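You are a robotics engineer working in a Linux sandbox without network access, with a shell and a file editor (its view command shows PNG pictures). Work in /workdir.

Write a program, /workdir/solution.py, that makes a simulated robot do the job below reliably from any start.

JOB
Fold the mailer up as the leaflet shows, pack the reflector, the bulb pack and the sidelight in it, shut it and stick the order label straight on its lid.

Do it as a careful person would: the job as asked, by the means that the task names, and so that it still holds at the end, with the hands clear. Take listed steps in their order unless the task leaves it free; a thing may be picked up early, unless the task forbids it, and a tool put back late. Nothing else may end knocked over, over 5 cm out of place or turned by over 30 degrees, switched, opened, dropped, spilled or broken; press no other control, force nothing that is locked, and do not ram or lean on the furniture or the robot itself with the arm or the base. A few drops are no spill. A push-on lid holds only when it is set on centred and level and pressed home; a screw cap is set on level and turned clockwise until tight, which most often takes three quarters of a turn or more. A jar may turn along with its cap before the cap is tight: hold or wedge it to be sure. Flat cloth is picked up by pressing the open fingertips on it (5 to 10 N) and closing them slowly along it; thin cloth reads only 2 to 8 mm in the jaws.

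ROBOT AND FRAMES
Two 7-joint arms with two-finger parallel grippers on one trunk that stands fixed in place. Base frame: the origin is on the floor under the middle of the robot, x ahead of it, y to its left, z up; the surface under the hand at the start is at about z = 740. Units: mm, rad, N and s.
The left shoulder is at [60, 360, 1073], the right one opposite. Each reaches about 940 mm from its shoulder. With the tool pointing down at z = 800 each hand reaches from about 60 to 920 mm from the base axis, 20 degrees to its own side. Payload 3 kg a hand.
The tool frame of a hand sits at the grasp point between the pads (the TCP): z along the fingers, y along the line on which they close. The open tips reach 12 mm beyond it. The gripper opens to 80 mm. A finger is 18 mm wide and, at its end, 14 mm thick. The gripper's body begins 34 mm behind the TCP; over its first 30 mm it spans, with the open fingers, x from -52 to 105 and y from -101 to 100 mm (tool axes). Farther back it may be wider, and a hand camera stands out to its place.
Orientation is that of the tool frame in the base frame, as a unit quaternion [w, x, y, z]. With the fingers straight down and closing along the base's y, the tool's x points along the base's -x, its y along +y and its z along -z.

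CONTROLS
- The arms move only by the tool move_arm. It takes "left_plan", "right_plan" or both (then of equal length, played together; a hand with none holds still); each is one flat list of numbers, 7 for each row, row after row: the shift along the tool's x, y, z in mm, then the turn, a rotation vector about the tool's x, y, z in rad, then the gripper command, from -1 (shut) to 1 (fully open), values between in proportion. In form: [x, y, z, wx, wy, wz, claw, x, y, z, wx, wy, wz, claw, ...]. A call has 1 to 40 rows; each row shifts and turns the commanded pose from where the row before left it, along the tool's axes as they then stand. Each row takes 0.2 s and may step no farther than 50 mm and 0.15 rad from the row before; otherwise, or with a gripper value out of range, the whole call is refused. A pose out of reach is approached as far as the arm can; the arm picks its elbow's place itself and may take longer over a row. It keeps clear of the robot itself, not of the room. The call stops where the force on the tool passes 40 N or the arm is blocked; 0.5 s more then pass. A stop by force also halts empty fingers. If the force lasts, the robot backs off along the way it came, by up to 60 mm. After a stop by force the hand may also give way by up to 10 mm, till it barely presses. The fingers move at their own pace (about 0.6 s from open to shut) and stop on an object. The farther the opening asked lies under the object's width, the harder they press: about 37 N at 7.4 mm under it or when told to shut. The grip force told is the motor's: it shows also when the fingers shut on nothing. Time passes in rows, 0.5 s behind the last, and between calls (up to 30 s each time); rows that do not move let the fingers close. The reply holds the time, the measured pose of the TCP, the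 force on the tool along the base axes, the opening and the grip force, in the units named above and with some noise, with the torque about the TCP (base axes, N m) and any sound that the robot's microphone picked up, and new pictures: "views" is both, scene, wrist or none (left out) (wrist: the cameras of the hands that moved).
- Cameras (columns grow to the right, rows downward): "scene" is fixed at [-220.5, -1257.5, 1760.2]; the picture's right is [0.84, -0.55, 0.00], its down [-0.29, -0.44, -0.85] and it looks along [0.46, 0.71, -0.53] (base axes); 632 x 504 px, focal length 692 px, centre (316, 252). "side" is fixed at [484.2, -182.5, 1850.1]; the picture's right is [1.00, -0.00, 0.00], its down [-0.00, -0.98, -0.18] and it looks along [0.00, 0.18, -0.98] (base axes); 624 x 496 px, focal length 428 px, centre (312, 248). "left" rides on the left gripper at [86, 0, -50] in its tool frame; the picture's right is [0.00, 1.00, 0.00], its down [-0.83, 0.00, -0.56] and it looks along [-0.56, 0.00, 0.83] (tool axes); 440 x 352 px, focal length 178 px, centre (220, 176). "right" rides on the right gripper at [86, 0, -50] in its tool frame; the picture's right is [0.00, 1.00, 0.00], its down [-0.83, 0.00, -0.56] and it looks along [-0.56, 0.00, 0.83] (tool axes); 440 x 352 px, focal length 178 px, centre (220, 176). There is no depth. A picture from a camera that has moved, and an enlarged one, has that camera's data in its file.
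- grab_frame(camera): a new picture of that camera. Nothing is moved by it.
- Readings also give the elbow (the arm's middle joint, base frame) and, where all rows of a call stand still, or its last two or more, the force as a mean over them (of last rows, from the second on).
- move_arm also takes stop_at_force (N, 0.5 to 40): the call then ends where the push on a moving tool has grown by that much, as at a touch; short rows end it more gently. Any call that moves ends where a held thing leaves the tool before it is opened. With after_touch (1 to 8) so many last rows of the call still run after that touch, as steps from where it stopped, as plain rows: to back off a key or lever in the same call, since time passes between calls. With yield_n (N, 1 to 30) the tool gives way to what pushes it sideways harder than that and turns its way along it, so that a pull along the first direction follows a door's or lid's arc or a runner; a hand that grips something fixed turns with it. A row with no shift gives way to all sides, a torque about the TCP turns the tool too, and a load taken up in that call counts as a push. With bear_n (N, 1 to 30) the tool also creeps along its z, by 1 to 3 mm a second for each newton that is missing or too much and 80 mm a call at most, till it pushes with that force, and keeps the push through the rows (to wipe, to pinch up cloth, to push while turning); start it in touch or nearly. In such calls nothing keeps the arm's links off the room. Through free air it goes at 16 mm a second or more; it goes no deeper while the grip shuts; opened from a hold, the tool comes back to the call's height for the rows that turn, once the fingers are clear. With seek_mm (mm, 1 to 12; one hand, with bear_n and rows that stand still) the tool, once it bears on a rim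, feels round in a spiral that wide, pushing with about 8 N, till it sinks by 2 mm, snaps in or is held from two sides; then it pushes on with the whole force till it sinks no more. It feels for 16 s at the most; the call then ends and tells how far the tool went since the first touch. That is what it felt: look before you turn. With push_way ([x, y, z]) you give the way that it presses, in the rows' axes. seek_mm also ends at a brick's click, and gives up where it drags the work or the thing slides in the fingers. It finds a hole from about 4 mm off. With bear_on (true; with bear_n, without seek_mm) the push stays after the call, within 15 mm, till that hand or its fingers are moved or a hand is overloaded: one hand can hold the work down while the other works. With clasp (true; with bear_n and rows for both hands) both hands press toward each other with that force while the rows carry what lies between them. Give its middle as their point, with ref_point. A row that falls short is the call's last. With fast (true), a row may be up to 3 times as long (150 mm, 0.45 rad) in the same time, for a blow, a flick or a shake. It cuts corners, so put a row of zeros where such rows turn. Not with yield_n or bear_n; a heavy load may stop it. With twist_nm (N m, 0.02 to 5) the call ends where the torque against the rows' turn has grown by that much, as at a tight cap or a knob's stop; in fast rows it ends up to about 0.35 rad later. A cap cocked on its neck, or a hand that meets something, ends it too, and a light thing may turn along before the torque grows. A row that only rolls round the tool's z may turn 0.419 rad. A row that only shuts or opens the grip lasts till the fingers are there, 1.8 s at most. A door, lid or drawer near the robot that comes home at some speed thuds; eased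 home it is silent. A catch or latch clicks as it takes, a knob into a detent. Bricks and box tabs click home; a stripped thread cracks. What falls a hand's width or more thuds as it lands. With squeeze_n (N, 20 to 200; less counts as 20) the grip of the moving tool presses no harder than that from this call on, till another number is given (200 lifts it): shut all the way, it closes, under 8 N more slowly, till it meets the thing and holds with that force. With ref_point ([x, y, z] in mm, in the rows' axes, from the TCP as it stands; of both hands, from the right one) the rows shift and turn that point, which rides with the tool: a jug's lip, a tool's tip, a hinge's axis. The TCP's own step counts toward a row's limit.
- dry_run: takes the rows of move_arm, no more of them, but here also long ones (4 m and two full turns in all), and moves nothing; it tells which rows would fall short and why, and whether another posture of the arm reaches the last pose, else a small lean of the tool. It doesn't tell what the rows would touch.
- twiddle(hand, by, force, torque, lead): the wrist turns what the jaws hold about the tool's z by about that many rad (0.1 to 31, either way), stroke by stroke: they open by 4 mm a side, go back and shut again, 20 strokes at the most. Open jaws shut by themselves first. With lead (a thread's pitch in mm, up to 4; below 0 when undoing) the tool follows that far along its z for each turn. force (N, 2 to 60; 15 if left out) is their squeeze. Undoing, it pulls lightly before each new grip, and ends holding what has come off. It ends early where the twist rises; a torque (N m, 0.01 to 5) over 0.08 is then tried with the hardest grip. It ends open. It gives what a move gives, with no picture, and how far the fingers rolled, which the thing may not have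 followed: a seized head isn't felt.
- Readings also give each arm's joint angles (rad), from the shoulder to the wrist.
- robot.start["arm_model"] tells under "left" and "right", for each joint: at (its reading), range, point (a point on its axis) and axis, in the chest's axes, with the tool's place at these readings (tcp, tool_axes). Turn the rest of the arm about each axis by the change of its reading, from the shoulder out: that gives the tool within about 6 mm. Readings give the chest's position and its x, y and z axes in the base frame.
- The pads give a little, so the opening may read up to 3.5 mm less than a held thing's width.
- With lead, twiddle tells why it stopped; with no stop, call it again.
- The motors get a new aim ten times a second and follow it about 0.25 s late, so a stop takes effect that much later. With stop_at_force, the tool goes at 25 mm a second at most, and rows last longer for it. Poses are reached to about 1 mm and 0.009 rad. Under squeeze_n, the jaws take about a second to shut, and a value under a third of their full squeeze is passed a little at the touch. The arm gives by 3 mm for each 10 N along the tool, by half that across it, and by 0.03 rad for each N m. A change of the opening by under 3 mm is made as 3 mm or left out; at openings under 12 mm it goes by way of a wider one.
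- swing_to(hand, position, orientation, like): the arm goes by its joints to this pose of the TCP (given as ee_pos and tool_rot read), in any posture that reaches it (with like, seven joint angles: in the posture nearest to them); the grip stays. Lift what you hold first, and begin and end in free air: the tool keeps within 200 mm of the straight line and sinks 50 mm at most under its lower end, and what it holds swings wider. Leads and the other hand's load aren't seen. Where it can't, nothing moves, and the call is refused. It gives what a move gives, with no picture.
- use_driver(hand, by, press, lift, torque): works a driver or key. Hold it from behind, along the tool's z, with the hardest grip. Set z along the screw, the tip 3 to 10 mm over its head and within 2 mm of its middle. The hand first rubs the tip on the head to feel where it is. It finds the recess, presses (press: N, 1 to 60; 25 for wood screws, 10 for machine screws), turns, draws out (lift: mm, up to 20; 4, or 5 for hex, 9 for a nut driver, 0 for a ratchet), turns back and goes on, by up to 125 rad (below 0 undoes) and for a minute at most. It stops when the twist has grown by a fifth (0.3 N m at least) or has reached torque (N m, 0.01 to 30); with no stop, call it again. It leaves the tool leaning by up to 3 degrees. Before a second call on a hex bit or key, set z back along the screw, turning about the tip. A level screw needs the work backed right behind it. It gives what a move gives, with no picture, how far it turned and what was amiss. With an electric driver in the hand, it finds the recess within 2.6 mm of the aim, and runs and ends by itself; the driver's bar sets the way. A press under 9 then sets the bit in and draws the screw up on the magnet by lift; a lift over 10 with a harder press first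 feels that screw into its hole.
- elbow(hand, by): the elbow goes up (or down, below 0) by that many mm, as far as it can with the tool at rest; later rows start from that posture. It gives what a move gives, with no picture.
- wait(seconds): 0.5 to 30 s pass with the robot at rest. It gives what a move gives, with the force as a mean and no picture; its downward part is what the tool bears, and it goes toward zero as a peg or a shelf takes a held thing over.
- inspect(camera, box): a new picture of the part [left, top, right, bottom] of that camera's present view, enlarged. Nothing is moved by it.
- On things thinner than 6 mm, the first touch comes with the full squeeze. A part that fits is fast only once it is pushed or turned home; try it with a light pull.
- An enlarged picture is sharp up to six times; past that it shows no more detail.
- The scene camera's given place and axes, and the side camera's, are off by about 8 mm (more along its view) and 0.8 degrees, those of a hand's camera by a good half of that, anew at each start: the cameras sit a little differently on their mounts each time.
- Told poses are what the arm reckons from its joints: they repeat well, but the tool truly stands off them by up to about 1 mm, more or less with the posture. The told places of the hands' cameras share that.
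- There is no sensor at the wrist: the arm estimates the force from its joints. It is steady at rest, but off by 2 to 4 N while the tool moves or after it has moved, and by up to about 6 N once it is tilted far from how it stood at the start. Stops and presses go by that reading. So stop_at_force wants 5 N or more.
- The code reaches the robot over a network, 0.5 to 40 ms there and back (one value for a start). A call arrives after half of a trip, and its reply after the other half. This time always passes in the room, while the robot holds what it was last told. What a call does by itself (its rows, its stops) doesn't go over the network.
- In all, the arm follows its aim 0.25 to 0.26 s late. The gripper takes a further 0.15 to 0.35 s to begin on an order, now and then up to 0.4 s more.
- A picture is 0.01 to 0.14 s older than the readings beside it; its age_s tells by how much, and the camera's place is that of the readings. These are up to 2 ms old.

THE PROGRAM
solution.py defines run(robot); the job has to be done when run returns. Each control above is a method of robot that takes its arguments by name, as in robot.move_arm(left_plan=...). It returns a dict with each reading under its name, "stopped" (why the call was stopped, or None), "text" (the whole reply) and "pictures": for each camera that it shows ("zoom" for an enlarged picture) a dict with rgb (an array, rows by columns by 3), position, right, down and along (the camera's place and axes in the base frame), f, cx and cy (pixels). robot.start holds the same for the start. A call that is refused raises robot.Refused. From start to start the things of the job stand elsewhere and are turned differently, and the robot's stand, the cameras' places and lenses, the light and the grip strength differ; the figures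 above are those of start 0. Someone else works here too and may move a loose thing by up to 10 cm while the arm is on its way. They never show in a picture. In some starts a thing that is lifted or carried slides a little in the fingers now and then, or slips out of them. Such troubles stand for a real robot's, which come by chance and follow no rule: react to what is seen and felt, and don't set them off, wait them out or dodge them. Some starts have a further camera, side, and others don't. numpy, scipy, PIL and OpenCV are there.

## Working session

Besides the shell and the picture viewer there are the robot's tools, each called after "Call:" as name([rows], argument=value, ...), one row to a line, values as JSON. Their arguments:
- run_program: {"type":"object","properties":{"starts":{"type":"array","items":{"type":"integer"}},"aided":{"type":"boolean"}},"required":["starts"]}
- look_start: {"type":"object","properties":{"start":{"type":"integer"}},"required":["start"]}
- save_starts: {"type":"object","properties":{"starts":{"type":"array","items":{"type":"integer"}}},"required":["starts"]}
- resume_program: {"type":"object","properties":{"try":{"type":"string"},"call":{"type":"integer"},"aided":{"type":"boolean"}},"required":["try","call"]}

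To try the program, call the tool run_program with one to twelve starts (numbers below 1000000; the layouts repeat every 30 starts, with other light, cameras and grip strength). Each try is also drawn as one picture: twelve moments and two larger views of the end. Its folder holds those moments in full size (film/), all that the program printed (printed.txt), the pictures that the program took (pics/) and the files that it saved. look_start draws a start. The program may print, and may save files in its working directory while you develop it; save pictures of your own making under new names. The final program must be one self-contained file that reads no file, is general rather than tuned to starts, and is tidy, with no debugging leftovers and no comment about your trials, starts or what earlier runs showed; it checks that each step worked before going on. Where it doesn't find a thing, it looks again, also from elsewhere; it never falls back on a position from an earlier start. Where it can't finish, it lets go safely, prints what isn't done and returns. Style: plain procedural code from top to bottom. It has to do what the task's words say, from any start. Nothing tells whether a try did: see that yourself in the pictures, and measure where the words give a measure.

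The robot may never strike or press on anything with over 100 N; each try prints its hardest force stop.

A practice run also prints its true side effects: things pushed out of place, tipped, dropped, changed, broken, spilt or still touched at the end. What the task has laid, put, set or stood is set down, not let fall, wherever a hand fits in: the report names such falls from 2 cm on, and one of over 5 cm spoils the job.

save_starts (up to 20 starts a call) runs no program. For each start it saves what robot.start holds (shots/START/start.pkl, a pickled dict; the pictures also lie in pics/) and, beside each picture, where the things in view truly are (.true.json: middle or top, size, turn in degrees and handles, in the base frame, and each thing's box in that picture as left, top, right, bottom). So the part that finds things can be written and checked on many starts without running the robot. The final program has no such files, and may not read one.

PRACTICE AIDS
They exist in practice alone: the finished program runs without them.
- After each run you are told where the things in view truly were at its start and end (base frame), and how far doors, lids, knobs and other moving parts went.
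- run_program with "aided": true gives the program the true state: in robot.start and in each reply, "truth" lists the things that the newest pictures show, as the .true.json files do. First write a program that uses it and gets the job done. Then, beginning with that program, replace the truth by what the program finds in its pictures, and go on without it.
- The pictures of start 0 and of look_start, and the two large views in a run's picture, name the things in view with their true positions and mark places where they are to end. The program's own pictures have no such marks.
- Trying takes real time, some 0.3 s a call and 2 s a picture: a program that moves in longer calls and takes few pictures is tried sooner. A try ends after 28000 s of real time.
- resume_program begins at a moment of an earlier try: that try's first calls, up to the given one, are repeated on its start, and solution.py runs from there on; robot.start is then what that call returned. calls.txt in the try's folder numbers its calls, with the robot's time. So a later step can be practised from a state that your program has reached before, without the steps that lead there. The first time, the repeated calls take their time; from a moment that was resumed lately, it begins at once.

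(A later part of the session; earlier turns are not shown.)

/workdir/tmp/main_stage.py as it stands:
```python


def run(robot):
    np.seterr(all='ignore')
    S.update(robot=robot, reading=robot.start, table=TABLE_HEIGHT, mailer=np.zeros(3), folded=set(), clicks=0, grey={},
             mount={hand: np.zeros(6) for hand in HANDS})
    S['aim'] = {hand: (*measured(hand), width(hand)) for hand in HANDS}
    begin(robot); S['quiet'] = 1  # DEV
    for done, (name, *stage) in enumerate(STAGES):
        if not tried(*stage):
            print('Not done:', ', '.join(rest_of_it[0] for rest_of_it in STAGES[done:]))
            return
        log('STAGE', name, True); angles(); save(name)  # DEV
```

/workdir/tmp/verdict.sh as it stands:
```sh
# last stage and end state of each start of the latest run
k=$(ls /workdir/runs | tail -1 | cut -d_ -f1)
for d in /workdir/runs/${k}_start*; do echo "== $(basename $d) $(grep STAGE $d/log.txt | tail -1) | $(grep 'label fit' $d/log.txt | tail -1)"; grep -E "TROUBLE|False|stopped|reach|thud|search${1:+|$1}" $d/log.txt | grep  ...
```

```bash
cd /workdir; sh tmp/verdict.sh FAILED
```

```text
== 084_start12 STAGE the front wall True | 
TROUBLE back_wall the mailer was not found
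FAILED back_wall ()
TROUBLE look_at_mailer the mailer was not found
#135 t249 r p -34 167 118 e -2.4 7.8 -7.2 F 0 -0 1 w40 q 0.1 0.7 0.9 2.4 0.7 -0.6 2.1  right hand OOR: row 20 (row 20: joint 6, 7 at its end (1 is at the should
#136 t249 r p -34 170 110 e -2.9 4.6 -31.0 F 0 -2 -0 w40 q 0.1 0.7 0.9 2.4 0.7 -0.6 2.1  right hand OOR: row 1 (row 1: joint 6, 7 at its end (1 is at the should
#137 t250 r p -33 172 100 e -2.6 0.5 -21.7 F 1 -0 0 w40 q 0.1 0.7 0.9 2.3 0.7 -0.6 2.1  right hand OOR: row 1 (row 1: joint 6, 7 at its end (1 is at the shoulde
TROUBLE back_wall a pose is out of reach
FAILED back_wall ()
#142 t254 r p -54 140 168 e -0.3 0.3 27.0 F 1 -0 -1 w55 q -0.1 0.5 1.1 2.5 0.8 -0.5 2.1  right hand OOR: row 2 (row 2: the arm would meet the other arm; short b
#143 t255 r p -54 140 167 e -0.2 0.2 32.6 F 1 -0 -1 w55 q -0.1 0.5 1.1 2.5 0.8 -0.5 2.1  right hand OOR: row 1 (row 1: the arm would meet the other arm; short b
#144 t256 r p -54 140 167 e -0.2 0.1 32.6 F 1 -0 -1 w55 q -0.1 0.5 1.1 2.5 0.8 -0.5 2.1  right hand OOR: row 1 (row 1: the arm would meet the other arm; short b
TROUBLE withdraw a pose is out of reach
#145 t256 l p -85 150 327 e -0.4 0.4 0.8 F 1 4 -2 w80 q 0.2 -0.4 0.5 2.4 0.2 1.1 0.5  right hand OOR: row 1 (row 1: the arm would meet the other arm; short by 3
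#145 t256 r p -54 140 167 e -0.0 0.1 37.8 F 1 -0 -1 w55 q -0.1 0.5 1.1 2.5 0.8 -0.5 2.1  right hand OOR: row 1 (row 1: the arm would meet the other arm; short b
#146 t257 l p -68 181 319 e 0.6 0.5 0.5 F 2 1 -1 w80 q 0.1 -0.4 0.5 2.5 0.2 1.1 0.5  right hand OOR: row 1 (row 1: the arm would meet the other arm; short by 14
#146 t257 r p -54 140 191 e 0.4 -0.2 14.4 F 1 -1 -1 w55 q -0.1 0.4 1.2 2.5 0.9 -0.4 2.1  right hand OOR: row 1 (row 1: the arm would meet the other arm; short b
#147 t258 l p -56 195 320 e 25.7 49.7 -16.6 F 3 3 -0 w80 STOP 2 (right hand): force at 47
#147 t258 r p -52 139 201 e -2.5 1.5 41.9 F 2 -3 0 w55 STOP 2 (right hand): force at 47
TROUBLE get_clear the arm met something
#148 t259 l p -55 188 334 e -15.3 -16.0 -39.7 F 1 1 2 w80 q 0.1 -0.5 0.4 2.5 0.3 1.0 0.4 STOP 2 (right hand): force at 52 left hand OOR: row 2 (row 2: the arm w
#148 t259 r p -54 135 217 e 2.4 3.2 52.8 F 0 -2 -4 w55 q 0.2 0.1 0.8 2.5 1.1 -0.0 2.0 STOP 2 (right hand): force at 52 left hand OOR: row 2 (row 2: the arm woul
#149 t260 l p -56 194 330 e -0.4 0.6 -10.3 F -5 -0 25 w80 q 0.1 -0.4 0.4 2.5 0.2 1.1 0.4  right hand OOR: row 1 (row 1: joint 7 at its end (1 is at the shoulder
#149 t260 r p -55 136 216 e 2.7 2.2 19.5 F 6 1 -24 w55 q 0.5 0.1 0.5 2.5 1.0 -0.0 2.1  right hand OOR: row 1 (row 1: joint 7 at its end (1 is at the shoulder); 
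#150 t262 l p -56 187 326 e -14.4 -15.1 -31.8 F 0 3 -4 w80 q 0.8 -0.4 -0.2 2.5 -0.1 1.0 0.6 STOP 1 (right hand): force at 57 left hand OOR: row 1 (row 1: the ar
#150 t262 r p -51 133 219 e -2.2 4.6 24.1 F 6 -3 1 w55 q 0.5 0.1 0.5 2.5 1.1 0.0 2.1 STOP 1 (right hand): force at 57 left hand OOR: row 1 (row 1: the arm would
TROUBLE look_at_mailer a pose is out of reach
#151 t264 r p -53 141 198 e 6.5 5.4 -15.1 F 1 0 -0 w40 q 0.4 0.2 0.7 2.4 1.4 -0.1 1.8  right hand OOR: row 2 (row 2: the arm would meet the other arm; short by 
#152 t266 r p -38 168 130 e 1.2 7.4 -18.7 F 0 -1 0 w40 q 0.1 0.7 1.0 2.4 0.8 -0.6 2.1  right hand OOR: row 3 (row 3: joint 6, 7 at its end (1 is at the shoulder
#153 t267 r p -36 170 122 e -0.8 2.0 -18.1 F 1 -1 1 w40 q 0.1 0.7 1.0 2.4 0.8 -0.6 2.1  right hand OOR: row 1 (row 1: joint 6, 7 at its end (1 is at the shoulde
TROUBLE back_wall a pose is out of reach
FAILED back_wall ()
#158 t272 l p -52 186 346 e -3.5 0.1 -19.9 F 2 1 -0 w80 STOP 4 (right hand): force at 40
#158 t272 r p -58 134 219 e -0.4 3.0 51.4 F -0 -1 -2 w55 STOP 4 (right hand): force at 40
#159 t273 l p -53 185 346 e -2.7 1.5 -20.1 F 2 -0 3 w80 STOP 2 (right hand): force at 42
#159 t273 r p -60 132 220 e 1.7 4.9 50.8 F 1 0 -3 w55 STOP 2 (right hand): force at 42
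#160 t274 l p -53 182 347 e -2.9 3.9 -21.8 F 1 1 1 w80 STOP 2 (right hand): force at 44
#160 t274 r p -61 130 222 e 2.4 6.9 48.9 F 2 -0 -1 w55 STOP 2 (right hand): force at 44
TROUBLE withdraw the arm met something
#161 t275 l p -51 182 362 e 28.8 62.4 -42.3 F 5 -0 -1 w80 STOP 3 (right hand): force at 40
#161 t275 r p -63 127 238 e 6.7 -21.3 41.8 F 0 -1 -3 w55 STOP 3 (right hand): force at 40
#162 t275 l p -49 185 365 e 27.3 59.8 -45.1 F 3 1 1 w80 STOP 2 (right hand): force at 40
#162 t275 r p -64 126 241 e 7.5 -20.5 38.9 F 1 -1 -2 w73 STOP 2 (right hand): force at 40
#163 t276 l p -47 188 367 e 25.7 56.6 -46.8 F 1 -0 -1 w80 STOP 2 (right hand): force at 40
#163 t276 r p -65 126 243 e 8.5 -21.0 36.6 F 1 -1 -0 w78 STOP 2 (right hand): force at 40
TROUBLE get_clear the arm met something
#164 t278 l p -48 184 377 e -24.3 -23.4 -75.7 F 2 3 1 w80 STOP 3 (left hand): force at 55 
#164 t278 r p -68 120 257 e 1.2 -22.4 13.1 F 0 -0 -3 w80 STOP 3 (left hand): force at 55 
#165 t279 l p -53 174 372 e -19.4 -13.5 -70.9 F 2 -1 4 w80 STOP 3 (left hand): force at 61 
#165 t279 r p -67 102 253 e -1.2 -19.3 16.7 F -1 -3 -3 w80 STOP 3 (left hand): force at 61 
#166 t280 l p -54 176 365 e -17.9 -14.4 -63.7 F 1 1 2 w80 STOP 2 (right hand): force at 47
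#166 t280 r p -67 99 246 e -1.2 -16.2 23.6 F 3 -0 -3 w80 STOP 2 (right hand): force at 47
TROUBLE look_at_mailer the arm met something
== 084_start13 STAGE the label True |   label fit [-0.4 -1.6  0.9] 0.62
#44 t65 l p 114 -135 2 e 10.1 9.6 0.5 F 0 -0 0 w0 STOP 14 (right hand): force at 4
#44 t65 r p -69 229 7 e -18.3 -8.3 -1.5 F 2 -1 6 w0 STOP 14 (right hand): force at 4
TROUBLE move_both the arm met something
#259 t554 r p 87 -5 32 e 0.6 -1.1 -5.3 F 0 1 0 w18 q 1.4 0.7 -0.7 2.3 0.4 0.5 0.5  right hand OOR: row 1 (row 1: the arm can't take that pose from this posture;
  search reflector [520.  48.   0.] 0.8869779
  search bulb pack [520. -40.   0.] 0.7327189
  search sidelight [544. 460.   0.] 0.79179806
  search sidelight [520.  12. -10.] 0.8039216
== 084_start15 STAGE the label True |   label fit [-0.4 -1.3  1.9] 0.74
  search bulb pack [604. 172.  40.] 0.8815165
  search reflector [500.  84.   0.] 0.95577395
  search bulb pack [500.   0.   0.] 0.8341014
  search sidelight [500.  48. -10.] 0.79738563
== 084_start16 STAGE the label True |   label fit [-0.  -2.2  1.8] 0.7
#64 t96 l p -70 275 1 e -11.1 -4.5 1.0 F 1 -2 1 w0 STOP 12 (right hand): force at 4
#64 t96 r p 87 -100 7 e 7.2 4.4 -1.4 F 1 0 1 w0 STOP 12 (right hand): force at 4
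TROUBLE move_both the arm met something
#71 t106 l p 26 289 1 e -0.0 0.4 -1.7 F -2 -1 -1 w0 STOP 7 (right hand): force at 40
#71 t106 r p 26 -134 4 e 0.0 0.4 -4.7 F -1 1 1 w5 STOP 7 (right hand): force at 40
#72 t107 l p 27 289 1 e -0.9 0.3 -0.4 F 1 0 1 w0 STOP 1 (right hand): force at 40
#72 t107 r p 26 -135 1 e -0.2 0.5 2.3 F 1 3 2 w0 STOP 1 (right hand): force at 40
#118 t217 l p -44 196 73 e 11.4 -4.4 1.0 F -1 -4 1 w12 STOP 28 (right hand): force at 4
#118 t217 r p -187 1 4 e -1.0 -0.8 -5.9 F 2 1 2 w66 STOP 28 (right hand): force at 4
  search reflector [496.  52.   0.] 0.8869779
  search bulb pack [500. -32.   0.] 0.797235
  search sidelight [500.  16. -10.] 0.8104574
== 084_start17 STAGE the label True |   label fit [-0.5 -1.2 -0.3] 0.65
#60 t88 l p 26 290 1 e -0.3 -0.6 -1.2 F -1 1 0 w10 STOP 6 (left hand): force at 40 
#60 t88 r p 26 -133 0 e 0.2 -0.9 -1.7 F -0 -1 1 w0 STOP 6 (left hand): force at 40 
  search reflector [504. 176.   0.] 0.92628986
  search bulb pack [692. 440.   0.] 0.94009215
  search bulb pack [504.  92.   0.] 0.8248848
  search sidelight [508. 136. -10.] 0.79738563
== 084_start18 STAGE the front wall True | 
#62 t102 l p 26 289 3 e -0.4 1.0 -4.2 F 1 -1 1 w0 STOP 8 (right hand): force at 40
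#62 t102 r p 27 -135 2 e -0.6 0.8 -3.6 F -0 1 -2 w2 STOP 8 (right hand): force at 40
#63 t102 l p 27 288 1 e -0.7 0.5 1.1 F 2 0 0 w0 STOP 1 (right hand): force at 40
#63 t102 r p 26 -135 1 e 0.1 0.3 1.3 F -0 -1 -2 w0 STOP 1 (right hand): force at 40
FAILED back_wall ()
FAILED back_wall ()
FAILED back_wall ()
== 084_start19 STAGE the front wall True | 
#100 t188 r p -38 172 21 e -8.0 -10.7 12.0 F -0 -2 -1 w40 q 0.5 1.0 0.7 1.9 0.7 -0.6 2.1  right hand OOR: row 2 (row 2: joint 6, 7 at its end (1 is at the shoul
#101 t189 r p -45 161 38 e -10.7 -13.5 13.4 F -1 -1 -1 w40 q 0.4 1.0 0.7 2.0 0.7 -0.6 2.1  right hand OOR: row 1 (row 1: joint 6, 7 at its end (1 is at the shou
TROUBLE back_wall a pose is out of reach
FAILED back_wall ()
#109 t201 l p -15 341 277 e 0.9 -0.7 1.4 F -1 0 0 w80 q -0.1 -0.3 0.1 2.5 0.0 0.9 -0.0  right hand OOR: row 4 (row 4: joint 5, 6 at its end (1 is at the shoulde
#109 t201 r p -11 -307 277 e 1.4 -1.9 3.3 F -1 -1 -1 w80 q -1.6 0.6 1.8 2.3 2.9 -0.6 -0.9  right hand OOR: row 4 (row 4: joint 5, 6 at its end (1 is at the shou
#110 t202 l p -14 340 279 e -0.4 0.1 -0.5 F -0 -0 0 w80 q -0.1 -0.3 0.1 2.5 0.0 0.9 -0.0  right hand OOR: row 1 (row 1: joint 5, 6 at its end (1 is at the shoul
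#110 t202 r p -11 -307 276 e 0.7 -2.2 2.5 F -0 -1 0 w80 q -1.6 0.6 1.8 2.3 2.8 -0.6 -0.9  right hand OOR: row 1 (row 1: joint 5, 6 at its end (1 is at the shoul
#111 t202 l p -14 339 278 e -0.2 0.5 0.2 F -1 2 2 w80 q -0.1 -0.3 0.1 2.5 0.0 0.9 -0.0  right hand OOR: row 1 (row 1: joint 5, 6 at its end (1 is at the shoulde
#111 t202 r p -11 -307 275 e 1.1 -2.0 3.1 F -0 -1 0 w80 q -1.6 0.6 1.8 2.3 2.9 -0.6 -1.0  right hand OOR: row 1 (row 1: joint 5, 6 at its end (1 is at the shoul
TROUBLE get_clear a pose is out of reach
#112 t204 l p -49 280 274 e 0.3 -0.5 0.1 F 0 -1 1 w80 q -0.0 -0.4 0.2 2.6 0.1 0.9 0.1  right hand OOR: row 3 (row 3: joint 5, 6 at its end (1 is at the shoulder
#112 t204 r p -20 -288 272 e -2.0 5.7 1.7 F 0 -0 -0 w80 q -1.6 0.6 1.8 2.3 2.9 -0.6 -1.1  right hand OOR: row 3 (row 3: joint 5, 6 at its end (1 is at the shoul
#113 t204 l p -66 250 272 e -0.9 0.1 -0.3 F 0 2 2 w80 q 0.0 -0.4 0.2 2.6 0.1 0.9 0.1  right hand OOR: row 1 (row 1: joint 5, 6 at its end (1 is at the shoulder)
#113 t204 r p -22 -282 271 e -1.0 3.3 2.0 F 0 -1 -1 w80 q -1.5 0.5 1.8 2.3 2.9 -0.6 -1.1  right hand OOR: row 1 (row 1: joint 5, 6 at its end (1 is at the shoul
#114 t205 l p -85 220 270 e 0.4 -0.2 -0.1 F -0 0 0 w80 q 0.1 -0.5 0.3 2.7 0.1 0.9 0.2  right hand OOR: row 1 (row 1: joint 5, 6 at its end (1 is at the shoulder
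#114 t205 r p -24 -278 271 e -2.8 8.5 3.0 F 0 -0 -1 w80 q -1.5 0.5 1.8 2.3 2.8 -0.6 -1.1  right hand OOR: row 1 (row 1: joint 5, 6 at its end (1 is at the shoul
TROUBLE look_at_mailer a pose is out of reach
#115 t208 r p -35 113 133 e -0.2 24.7 -8.5 F -0 -1 -1 w40 q 0.9 0.5 0.1 1.9 2.5 -0.1 0.6  right hand OOR: row 12 (row 12: the arm would meet the other arm; shor
#116 t209 r p -35 113 133 e -0.8 31.2 -11.3 F 0 -1 -0 w40 q 0.9 0.5 0.1 1.9 2.5 -0.1 0.6  right hand OOR: row 1 (row 1: the arm would meet the other arm; short 
#117 t210 r p -35 113 133 e -0.7 31.2 -11.1 F -0 -1 -0 w40 q 0.9 0.5 0.1 1.9 2.5 -0.1 0.6  right hand OOR: row 1 (row 1: the arm would meet the other arm; short
TROUBLE back_wall a pose is out of reach
FAILED back_wall ()
#123 t218 l p -32 310 277 e 0.4 -0.5 1.3 F -1 0 1 w80 q -0.1 -0.4 0.1 2.6 0.1 0.9 0.0  right hand OOR: row 4 (row 4: joint 5, 6 at its end (1 is at the shoulder
#123 t218 r p -10 -307 278 e 0.5 -2.6 1.9 F -1 -0 -1 w80 q -1.6 0.6 1.8 2.3 2.9 -0.6 -1.0  right hand OOR: row 4 (row 4: joint 5, 6 at its end (1 is at the shou
#124 t220 l p -14 339 278 e 0.3 1.2 -0.4 F -1 -1 0 w80 q -0.1 -0.3 0.1 2.5 0.0 0.9 -0.0  right hand OOR: row 1 (row 1: joint 5, 6 at its end (1 is at the should
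#124 t220 r p -10 -307 278 e 0.7 -2.1 1.8 F -1 -1 -0 w80 q -1.6 0.6 1.8 2.3 2.8 -0.6 -1.0  right hand OOR: row 1 (row 1: joint 5, 6 at its end (1 is at the shou
#125 t221 l p -14 340 279 e -0.0 0.2 -0.5 F -1 -0 2 w80 q -0.1 -0.3 0.1 2.5 0.0 0.9 -0.0  right hand OOR: row 1 (row 1: joint 5, 6 at its end (1 is at the shoul
#125 t221 r p -10 -307 277 e 0.7 -2.1 2.4 F -0 -1 -0 w80 q -1.6 0.6 1.8 2.3 2.8 -0.6 -1.0  right hand OOR: row 1 (row 1: joint 5, 6 at its end (1 is at the shou
TROUBLE get_clear a pose is out of reach
#126 t222 l p -49 281 274 e 0.4 -0.6 0.8 F 0 0 2 w80 q -0.0 -0.4 0.2 2.6 0.1 0.9 0.1  right hand OOR: row 3 (row 3: joint 5, 6 at its end (1 is at the shoulder)
#126 t222 r p -19 -288 274 e -2.0 5.9 1.1 F 1 -0 1 w80 q -1.6 0.5 1.8 2.3 2.9 -0.6 -1.1  right hand OOR: row 3 (row 3: joint 5, 6 at its end (1 is at the should
#127 t223 l p -84 221 271 e -0.4 -0.7 -0.4 F -1 0 2 w80 q 0.1 -0.5 0.2 2.7 0.1 0.9 0.2  right hand OOR: row 2 (row 2: joint 5, 6 at its end (1 is at the shoulde
#127 t223 r p -23 -279 273 e -3.2 8.9 2.2 F -0 -1 -0 w80 q -1.5 0.5 1.8 2.3 2.8 -0.6 -1.1  right hand OOR: row 2 (row 2: joint 5, 6 at its end (1 is at the shou
#128 t224 l p -102 190 268 e -0.1 0.1 0.4 F -1 1 0 w80 q 0.1 -0.5 0.3 2.7 0.2 0.9 0.3  right hand OOR: row 1 (row 1: joint 5, 6 at its end (1 is at the shoulder
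#128 t224 r p -26 -272 272 e -1.9 4.0 1.6 F 1 0 -1 w80 q -1.5 0.5 1.8 2.3 2.9 -0.6 -1.2  right hand OOR: row 1 (row 1: joint 5, 6 at its end (1 is at the should
TROUBLE look_at_mailer a pose is out of reach
#129 t227 r p -33 75 146 e -1.5 25.3 -7.9 F 1 -0 -1 w40 q 0.8 0.4 0.2 2.0 2.5 -0.1 0.4  right hand OOR: row 11 (row 11: the arm would meet the other arm; short 
#130 t228 r p -33 76 146 e -0.7 30.8 -10.7 F 1 -0 -0 w40 q 0.8 0.4 0.2 2.0 2.5 -0.1 0.4  right hand OOR: row 1 (row 1: the arm would meet the other arm; short b
#131 t229 r p -33 76 146 e -1.0 31.1 -10.6 F 0 0 -0 w40 q 0.8 0.4 0.2 2.0 2.5 -0.1 0.4  right hand OOR: row 1 (row 1: the arm would meet the other arm; short by
TROUBLE back_wall a pose is out of reach
FAILED back_wall ()
#137 t236 l p -66 250 279 e -0.3 -0.4 -0.9 F -2 0 -0 w80 q 0.0 -0.5 0.2 2.6 0.1 1.0 0.1  right hand OOR: row 3 (row 3: joint 5, 6 at its end (1 is at the should
#137 t236 r p -11 -306 279 e 1.2 -1.8 1.0 F 0 -1 -0 w80 q -1.6 0.6 1.8 2.3 2.9 -0.6 -1.0  right hand OOR: row 3 (row 3: joint 5, 6 at its end (1 is at the shoul
#138 t238 l p -14 338 278 e 0.2 2.0 0.3 F -2 1 0 w80 q -0.1 -0.3 0.1 2.5 0.0 0.9 -0.0  right hand OOR: row 3 (row 3: joint 5, 6 at its end (1 is at the shoulder
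#138 t238 r p -11 -307 275 e 2.4 -4.9 4.9 F -0 -1 -1 w80 q -1.6 0.6 1.8 2.3 2.8 -0.6 -1.1  right hand OOR: row 3 (row 3: joint 5, 6 at its end (1 is at the shou
#139 t240 l p -13 341 278 e -0.6 -1.5 -0.1 F -1 1 -1 w80 q -0.1 -0.3 0.1 2.5 0.0 0.9 -0.0  right hand OOR: row 1 (row 1: joint 5, 6 at its end (1 is at the shou
#139 t240 r p -11 -307 274 e 1.5 -3.3 3.1 F -0 -1 -0 w80 q -1.6 0.6 1.8 2.3 2.9 -0.6 -1.1  right hand OOR: row 1 (row 1: joint 5, 6 at its end (1 is at the shou
TROUBLE get_clear a pose is out of reach
#140 t241 l p -50 280 273 e 1.2 0.5 0.8 F -1 -0 1 w80 q -0.0 -0.4 0.2 2.6 0.1 0.9 0.1  right hand OOR: row 3 (row 3: joint 5, 6 at its end (1 is at the shoulder
#140 t241 r p -17 -293 273 e -5.1 12.8 0.9 F 0 -1 -0 w80 q -1.6 0.5 1.8 2.3 2.9 -0.6 -1.2  right hand OOR: row 3 (row 3: joint 5, 6 at its end (1 is at the shou
#141 t242 l p -67 251 273 e 0.2 -0.5 -1.4 F -1 2 1 w80 q 0.0 -0.5 0.2 2.6 0.1 0.9 0.1  right hand OOR: row 1 (row 1: joint 5, 6 at its end (1 is at the shoulder
#141 t242 r p -20 -286 271 e -2.5 6.3 2.3 F -0 -1 0 w80 q -1.5 0.5 1.8 2.3 2.8 -0.6 -1.2  right hand OOR: row 1 (row 1: joint 5, 6 at its end (1 is at the shoul
#142 t242 l p -84 220 269 e -0.7 0.1 0.8 F -1 1 2 w80 q 0.0 -0.5 0.3 2.7 0.2 0.9 0.2  right hand OOR: row 1 (row 1: joint 5, 6 at its end (1 is at the shoulder)
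#142 t242 r p -23 -281 271 e -1.5 4.9 1.3 F 0 -1 -0 w80 q -1.5 0.5 1.8 2.3 2.9 -0.6 -1.2  right hand OOR: row 1 (row 1: joint 5, 6 at its end (1 is at the shoul
TROUBLE look_at_mailer a pose is out of reach
```

```bash
cd /workdir; wc -l src/*.py tmp/main_stage.py; cat src/core.py
```

```text
  241 src/core.py
   70 src/dev.py
  137 src/job.py
   86 src/look.py
   13 src/main.py
  131 src/move_things.py
  116 src/plan.py
  231 src/see.py
  418 src/steps.py
   13 tmp/main_stage.py
 1456 total
import heapq
import re

import cv2
import numpy as np
from scipy.optimize import least_squares
from scipy.spatial.transform import Rotation

HANDS = ('left', 'right')
SIDE = {'left': 1, 'right': -1}
TABLE_HEIGHT = 740.0
S = {}


class Trouble(Exception):
    """A step did not work."""


def worked(action, *arguments, **options):
    """Does the action; False if it met trouble or tells so itself."""
    try:
        return action(*arguments, **options) is not False
    except (Trouble, S['robot'].Refused) as trouble:
        print(f'{action.__name__}: {trouble}')
        log('TROUBLE', action.__name__, trouble)  # DEV
        return False


def vec(*numbers):
    return np.array(numbers, float)


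def sin(a):
    return np.sin(np.radians(a))


def cos(a):
    return np.cos(np.radians(a))


def wrap(a, middle=0.0, period=360.0):
    return (a - middle + period / 2) % period - period / 2 + middle


def heading(v):
    return np.degrees(np.arctan2(v[1], v[0]))


def rot_x(a):
    return np.array([[1, 0, 0], [0, cos(a), -sin(a)], [0, sin(a), cos(a)]])


def rot_y(a):
    return np.array([[cos(a), 0, sin(a)], [0, 1, 0], [-sin(a), 0, cos(a)]])


def rot_z(a):
    return np.array([[cos(a), -sin(a), 0], [sin(a), cos(a), 0], [0, 0, 1]])


def attitude(camera, lean=0.0, toward=0.0):
    """Fingers down, the camera at the heading `camera`, the wrist leant by `lean` to the heading `toward`."""
    return rot_z(toward) @ rot_y(lean) @ rot_z(camera - toward) @ np.diag([1.0, -1, -1])


def split_attitude(hand, R):
    """The camera's heading, within the range of this hand's wrist, and the lean as a level vector."""
    lean, toward = np.degrees(np.arccos(np.clip(-R[2, 2], -1, 1))), heading(-R[:, 2])
    upright = rot_z(toward) @ rot_y(-lean) @ rot_z(-toward) @ R
    middle = SIDE[hand] * (120 + 60 * min(1, max(0, SIDE[hand] * lean * sin(toward) / 20)))
    return vec(wrap(heading(upright[:, 0]), middle), lean * cos(toward), lean * sin(toward))


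def measured(hand):
    w, x, y, z = S['reading'][hand + '_tool_rot']
    return vec(*S['reading'][hand + '_ee_pos']), Rotation.from_quat([x, y, z, w]).as_matrix()


def force(hand):
    return vec(*S['reading'][hand + '_contact_force'])


def width(hand):
    return S['reading'][hand + '_width']


def order(control, **arguments):
    S['reading'] = getattr(S['robot'], control)(**arguments)
    S['clicks'] += 'click' in S['reading']['text']
    S['n'] += 1  # DEV
    return S['reading']


def fill_in(hand, way, step, turn):
    """The poses (position, axes, opening) of `way`, with so many between them that each is one row."""
    p0, R0, _ = S['aim'][hand]
    poses = []
    for p1, R1, opening in way:
        spin = Rotation.from_matrix(R0.T @ R1).as_rotvec()
        n = int(max(1, np.ceil(np.linalg.norm(p1 - p0) / step - 1e-6), np.ceil(np.linalg.norm(spin) / turn)))
        poses += [(p0 + (p1 - p0) * t, R0 @ Rotation.from_rotvec(spin * t).as_matrix(), opening)
                  for t in np.arange(1, n + 1) / n]
        p0, R0 = p1, R1
    return poses


def plan_for(hand, poses):
    plan = []
    for (p0, R0, _), (p1, R1, opening) in zip([S['aim'][hand]] + poses, poses):
        plan += [*(R0.T @ (p1 - p0)), *Rotation.from_matrix(R0.T @ R1).as_rotvec(), np.clip(opening / 40 - 1, -1, 1)]
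    return [float(x) for x in plan]


def move_both(ways, step=45.0, turn=0.14, jolts=2):
    """Moves the hands along their ways together, and goes on after so many stops; one more is a Trouble."""
    while ways:
        ways = {hand: fill_in(hand, way, step, turn) for hand, way in ways.items()}
        count = max(len(way) for way in ways.values())
        ways = {hand: way + way[-1:] * (count - len(way)) for hand, way in ways.items()}
        done = min(count, 40)
        reply = order('move_arm', **{hand + '_plan': plan_for(hand, way[:done]) for hand, way in ways.items()})
        stop, short = reply['stopped'], 'out of reach' in reply['text']
        row = re.search(r'(?:stopped in|the arm can:) row (\d+)', reply['text'])
        done = min(done, int(row.group(1))) if row else done
        if stop:
            ways = {hand: ways.get(hand, [S['aim'][hand]] * count) for hand in HANDS}
        for hand, way in ways.items():
            S['aim'][hand] = way[done - 1]
            note(hand)  # DEV
            if stop or short:
                S['aim'][hand] = (*measured(hand), way[done - 1][2])
        jolts -= short or 'left the tool' not in (stop or 'left the tool')
        if jolts < 0 or short and done == count and any(np.linalg.norm(S['aim'][hand][0] - way[-1][0]) > 15 for hand, way in ways.items()):
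            raise Trouble('a pose is out of reach' if short else 'the arm met something')
        done = max(done - 2, 0) if stop else done
        ways = {hand: way[done:] for hand, way in ways.items() if done < count}


def move(hand, way, **options):
    move_both({hand: way}, **options)


def lower(hand, pose):
    """Goes slowly to `pose`, or as far as a light touch."""
    order('move_arm', **{hand + '_plan': plan_for(hand, fill_in(hand, [pose], 5, 0.1))}, stop_at_force=10)
    note(hand)  # DEV
    S['aim'] = {either: (*measured(either), S['aim'][either][2]) for either in HANDS} if S['reading']['stopped'] else {**S['aim'], hand: pose}


def grip(hand, opening, **options):
    move(hand, [(*S['aim'][hand][:2], opening)], **options)


def shifted(pose, by, opening=None):
    return pose[0] + vec(*by), pose[1], pose[2] if opening is None else opening


def backed(pose, distance):
    return shifted(pose, -distance * pose[1][:, 2])


def way_over(hand, pose, height):
    """A way up to `height` over the table, across with the wrist turning within its range, and down to `pose`."""
    p0, R0, opening = S['aim'][hand]
    a, b = (vec(p[0], p[1], max(p[2], S['table'] + height)) for p in (p0, pose[0]))
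    start, end = split_attitude(hand, R0), split_attitude(hand, pose[1])
    n = int(max(np.linalg.norm(b - a) / 42, np.linalg.norm(end - start) / 7.2)) + 1
    way = [(a, R0, opening)]
    for t in np.arange(1, n + 1) / n:
        camera, *lean = start + (end - start) * t
        way.append((a + (b - a) * t, attitude(camera, np.hypot(*lean), heading(lean)), pose[2]))
    return way + [pose]


def travel_both(poses, height):
    """Takes the hands through free air to their poses, and sets the reckoning of these by the readings."""
    move_both({hand: way_over(hand, pose, height) for hand, pose in poses.items()})
    for hand, (aim, axes, opening) in poses.items():
        p, R = measured(hand)
        if not S.get('mute'): log(f"    drift#{S['n']}", hand[0], (aim - p).round(1), (1000 * Rotation.from_matrix(axes @ R.T).as_rotvec()).round())  # DEV
        S['aim'][hand] = (p + np.clip((aim - p) / 2, -0.5, 0.5), axes if np.trace(R.T @ axes) > 2.9998 else R, opening)


def travel(hand, pose, height=120.0):
    travel_both({hand: pose}, height)


def rest_pose(hand):
    return vec(490, S['mailer'][1] + 340 * SIDE[hand], S['table'] + 290), attitude(180), 80


def rest(*hands):
    """Takes the hands out to their sides, and unwinds an arm that has twisted itself."""
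    travel_both({hand: rest_pose(hand) for hand in hands}, 290)
    for hand in hands:
        joints = vec(*S['reading'][hand + '_joint angles'])
        if np.abs(joints[[0, 2, 4]]).max() > 0.5 or joints[5] < 0:
            log('  unwind', hand, joints)  # DEV
            worked(order, 'swing_to', hand=hand, position=S['reading'][hand + '_ee_pos'], orientation=S['reading'][hand + '_tool_rot'],
                   like=[0, -0.25, 0, 2.45, 0, 0.95, 0])
            S['aim'] = {hand: (*measured(hand), S['aim'][hand][2]) for hand in HANDS}


def feel_table(poses):
    """Touches the table with fingertips that stand on it at `poses`, and tells how much higher it is for each hand."""
    move_both({hand: [shifted(pose, (0, 0, 3))] for hand, pose in poses.items()})
    for hand in poses:
        p, R, opening = S['aim'][hand]
        S['aim'][hand] = (vec(p[0], p[1], measured(hand)[0][2]), R, opening)
    move_both({hand: [shifted(pose, (0, 0, -1.2))] for hand, pose in poses.items()}, step=0.6)
    heights = {hand: measured(hand)[0][2] - pose[0][2] for hand, pose in poses.items()}
    log('    table', [round(float(z), 1) for z in heights.values()])  # DEV
    move_both({hand: [shifted(pose, (0, 0, 3.5))] for hand, pose in poses.items()})
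    if max(heights.values()) > 2:
        raise Trouble('a finger came down on the card')
    return heights


def press(hand, way, newtons, free):
    """Goes on along `way` till the hand presses with that force; `free` is what it read in free air."""
    for _ in range(4):
        missing = newtons + (force(hand) - free) @ way
        if missing < 2:
            break
        move(hand, [shifted(S['aim'][hand], way * min(missing / 3, 2.5))])


def on_mailer(point, R, opening, finger=(0, 0, 12), side=1):
    """The pose that puts the tool's point `finger` at `point` of the mailer's frame; side -1 mirrors it."""
    x, y, yaw = S['mailer']
    p = vec(*point) - R @ vec(*finger)
    if side < 0:
        p, R = p * vec(-1, 1, 1), np.diag([-1.0, 1, 1]) @ R @ np.diag([1.0, -1, 1])
    return vec(x, y, S['table']) + rot_z(yaw) @ p, rot_z(yaw) @ R, opening


def along(table, step):
    """The rows of `table`, filled in so that its first column goes in steps of `step` at the most."""
    table = np.array(table, float)
    keys = np.linspace(table[0, 0], table[-1, 0], int(np.ceil((table[-1, 0] - table[0, 0]) / step)) + 1)
    return np.stack([np.interp(keys, table[:, 0], column) for column in table.T], 1)
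```

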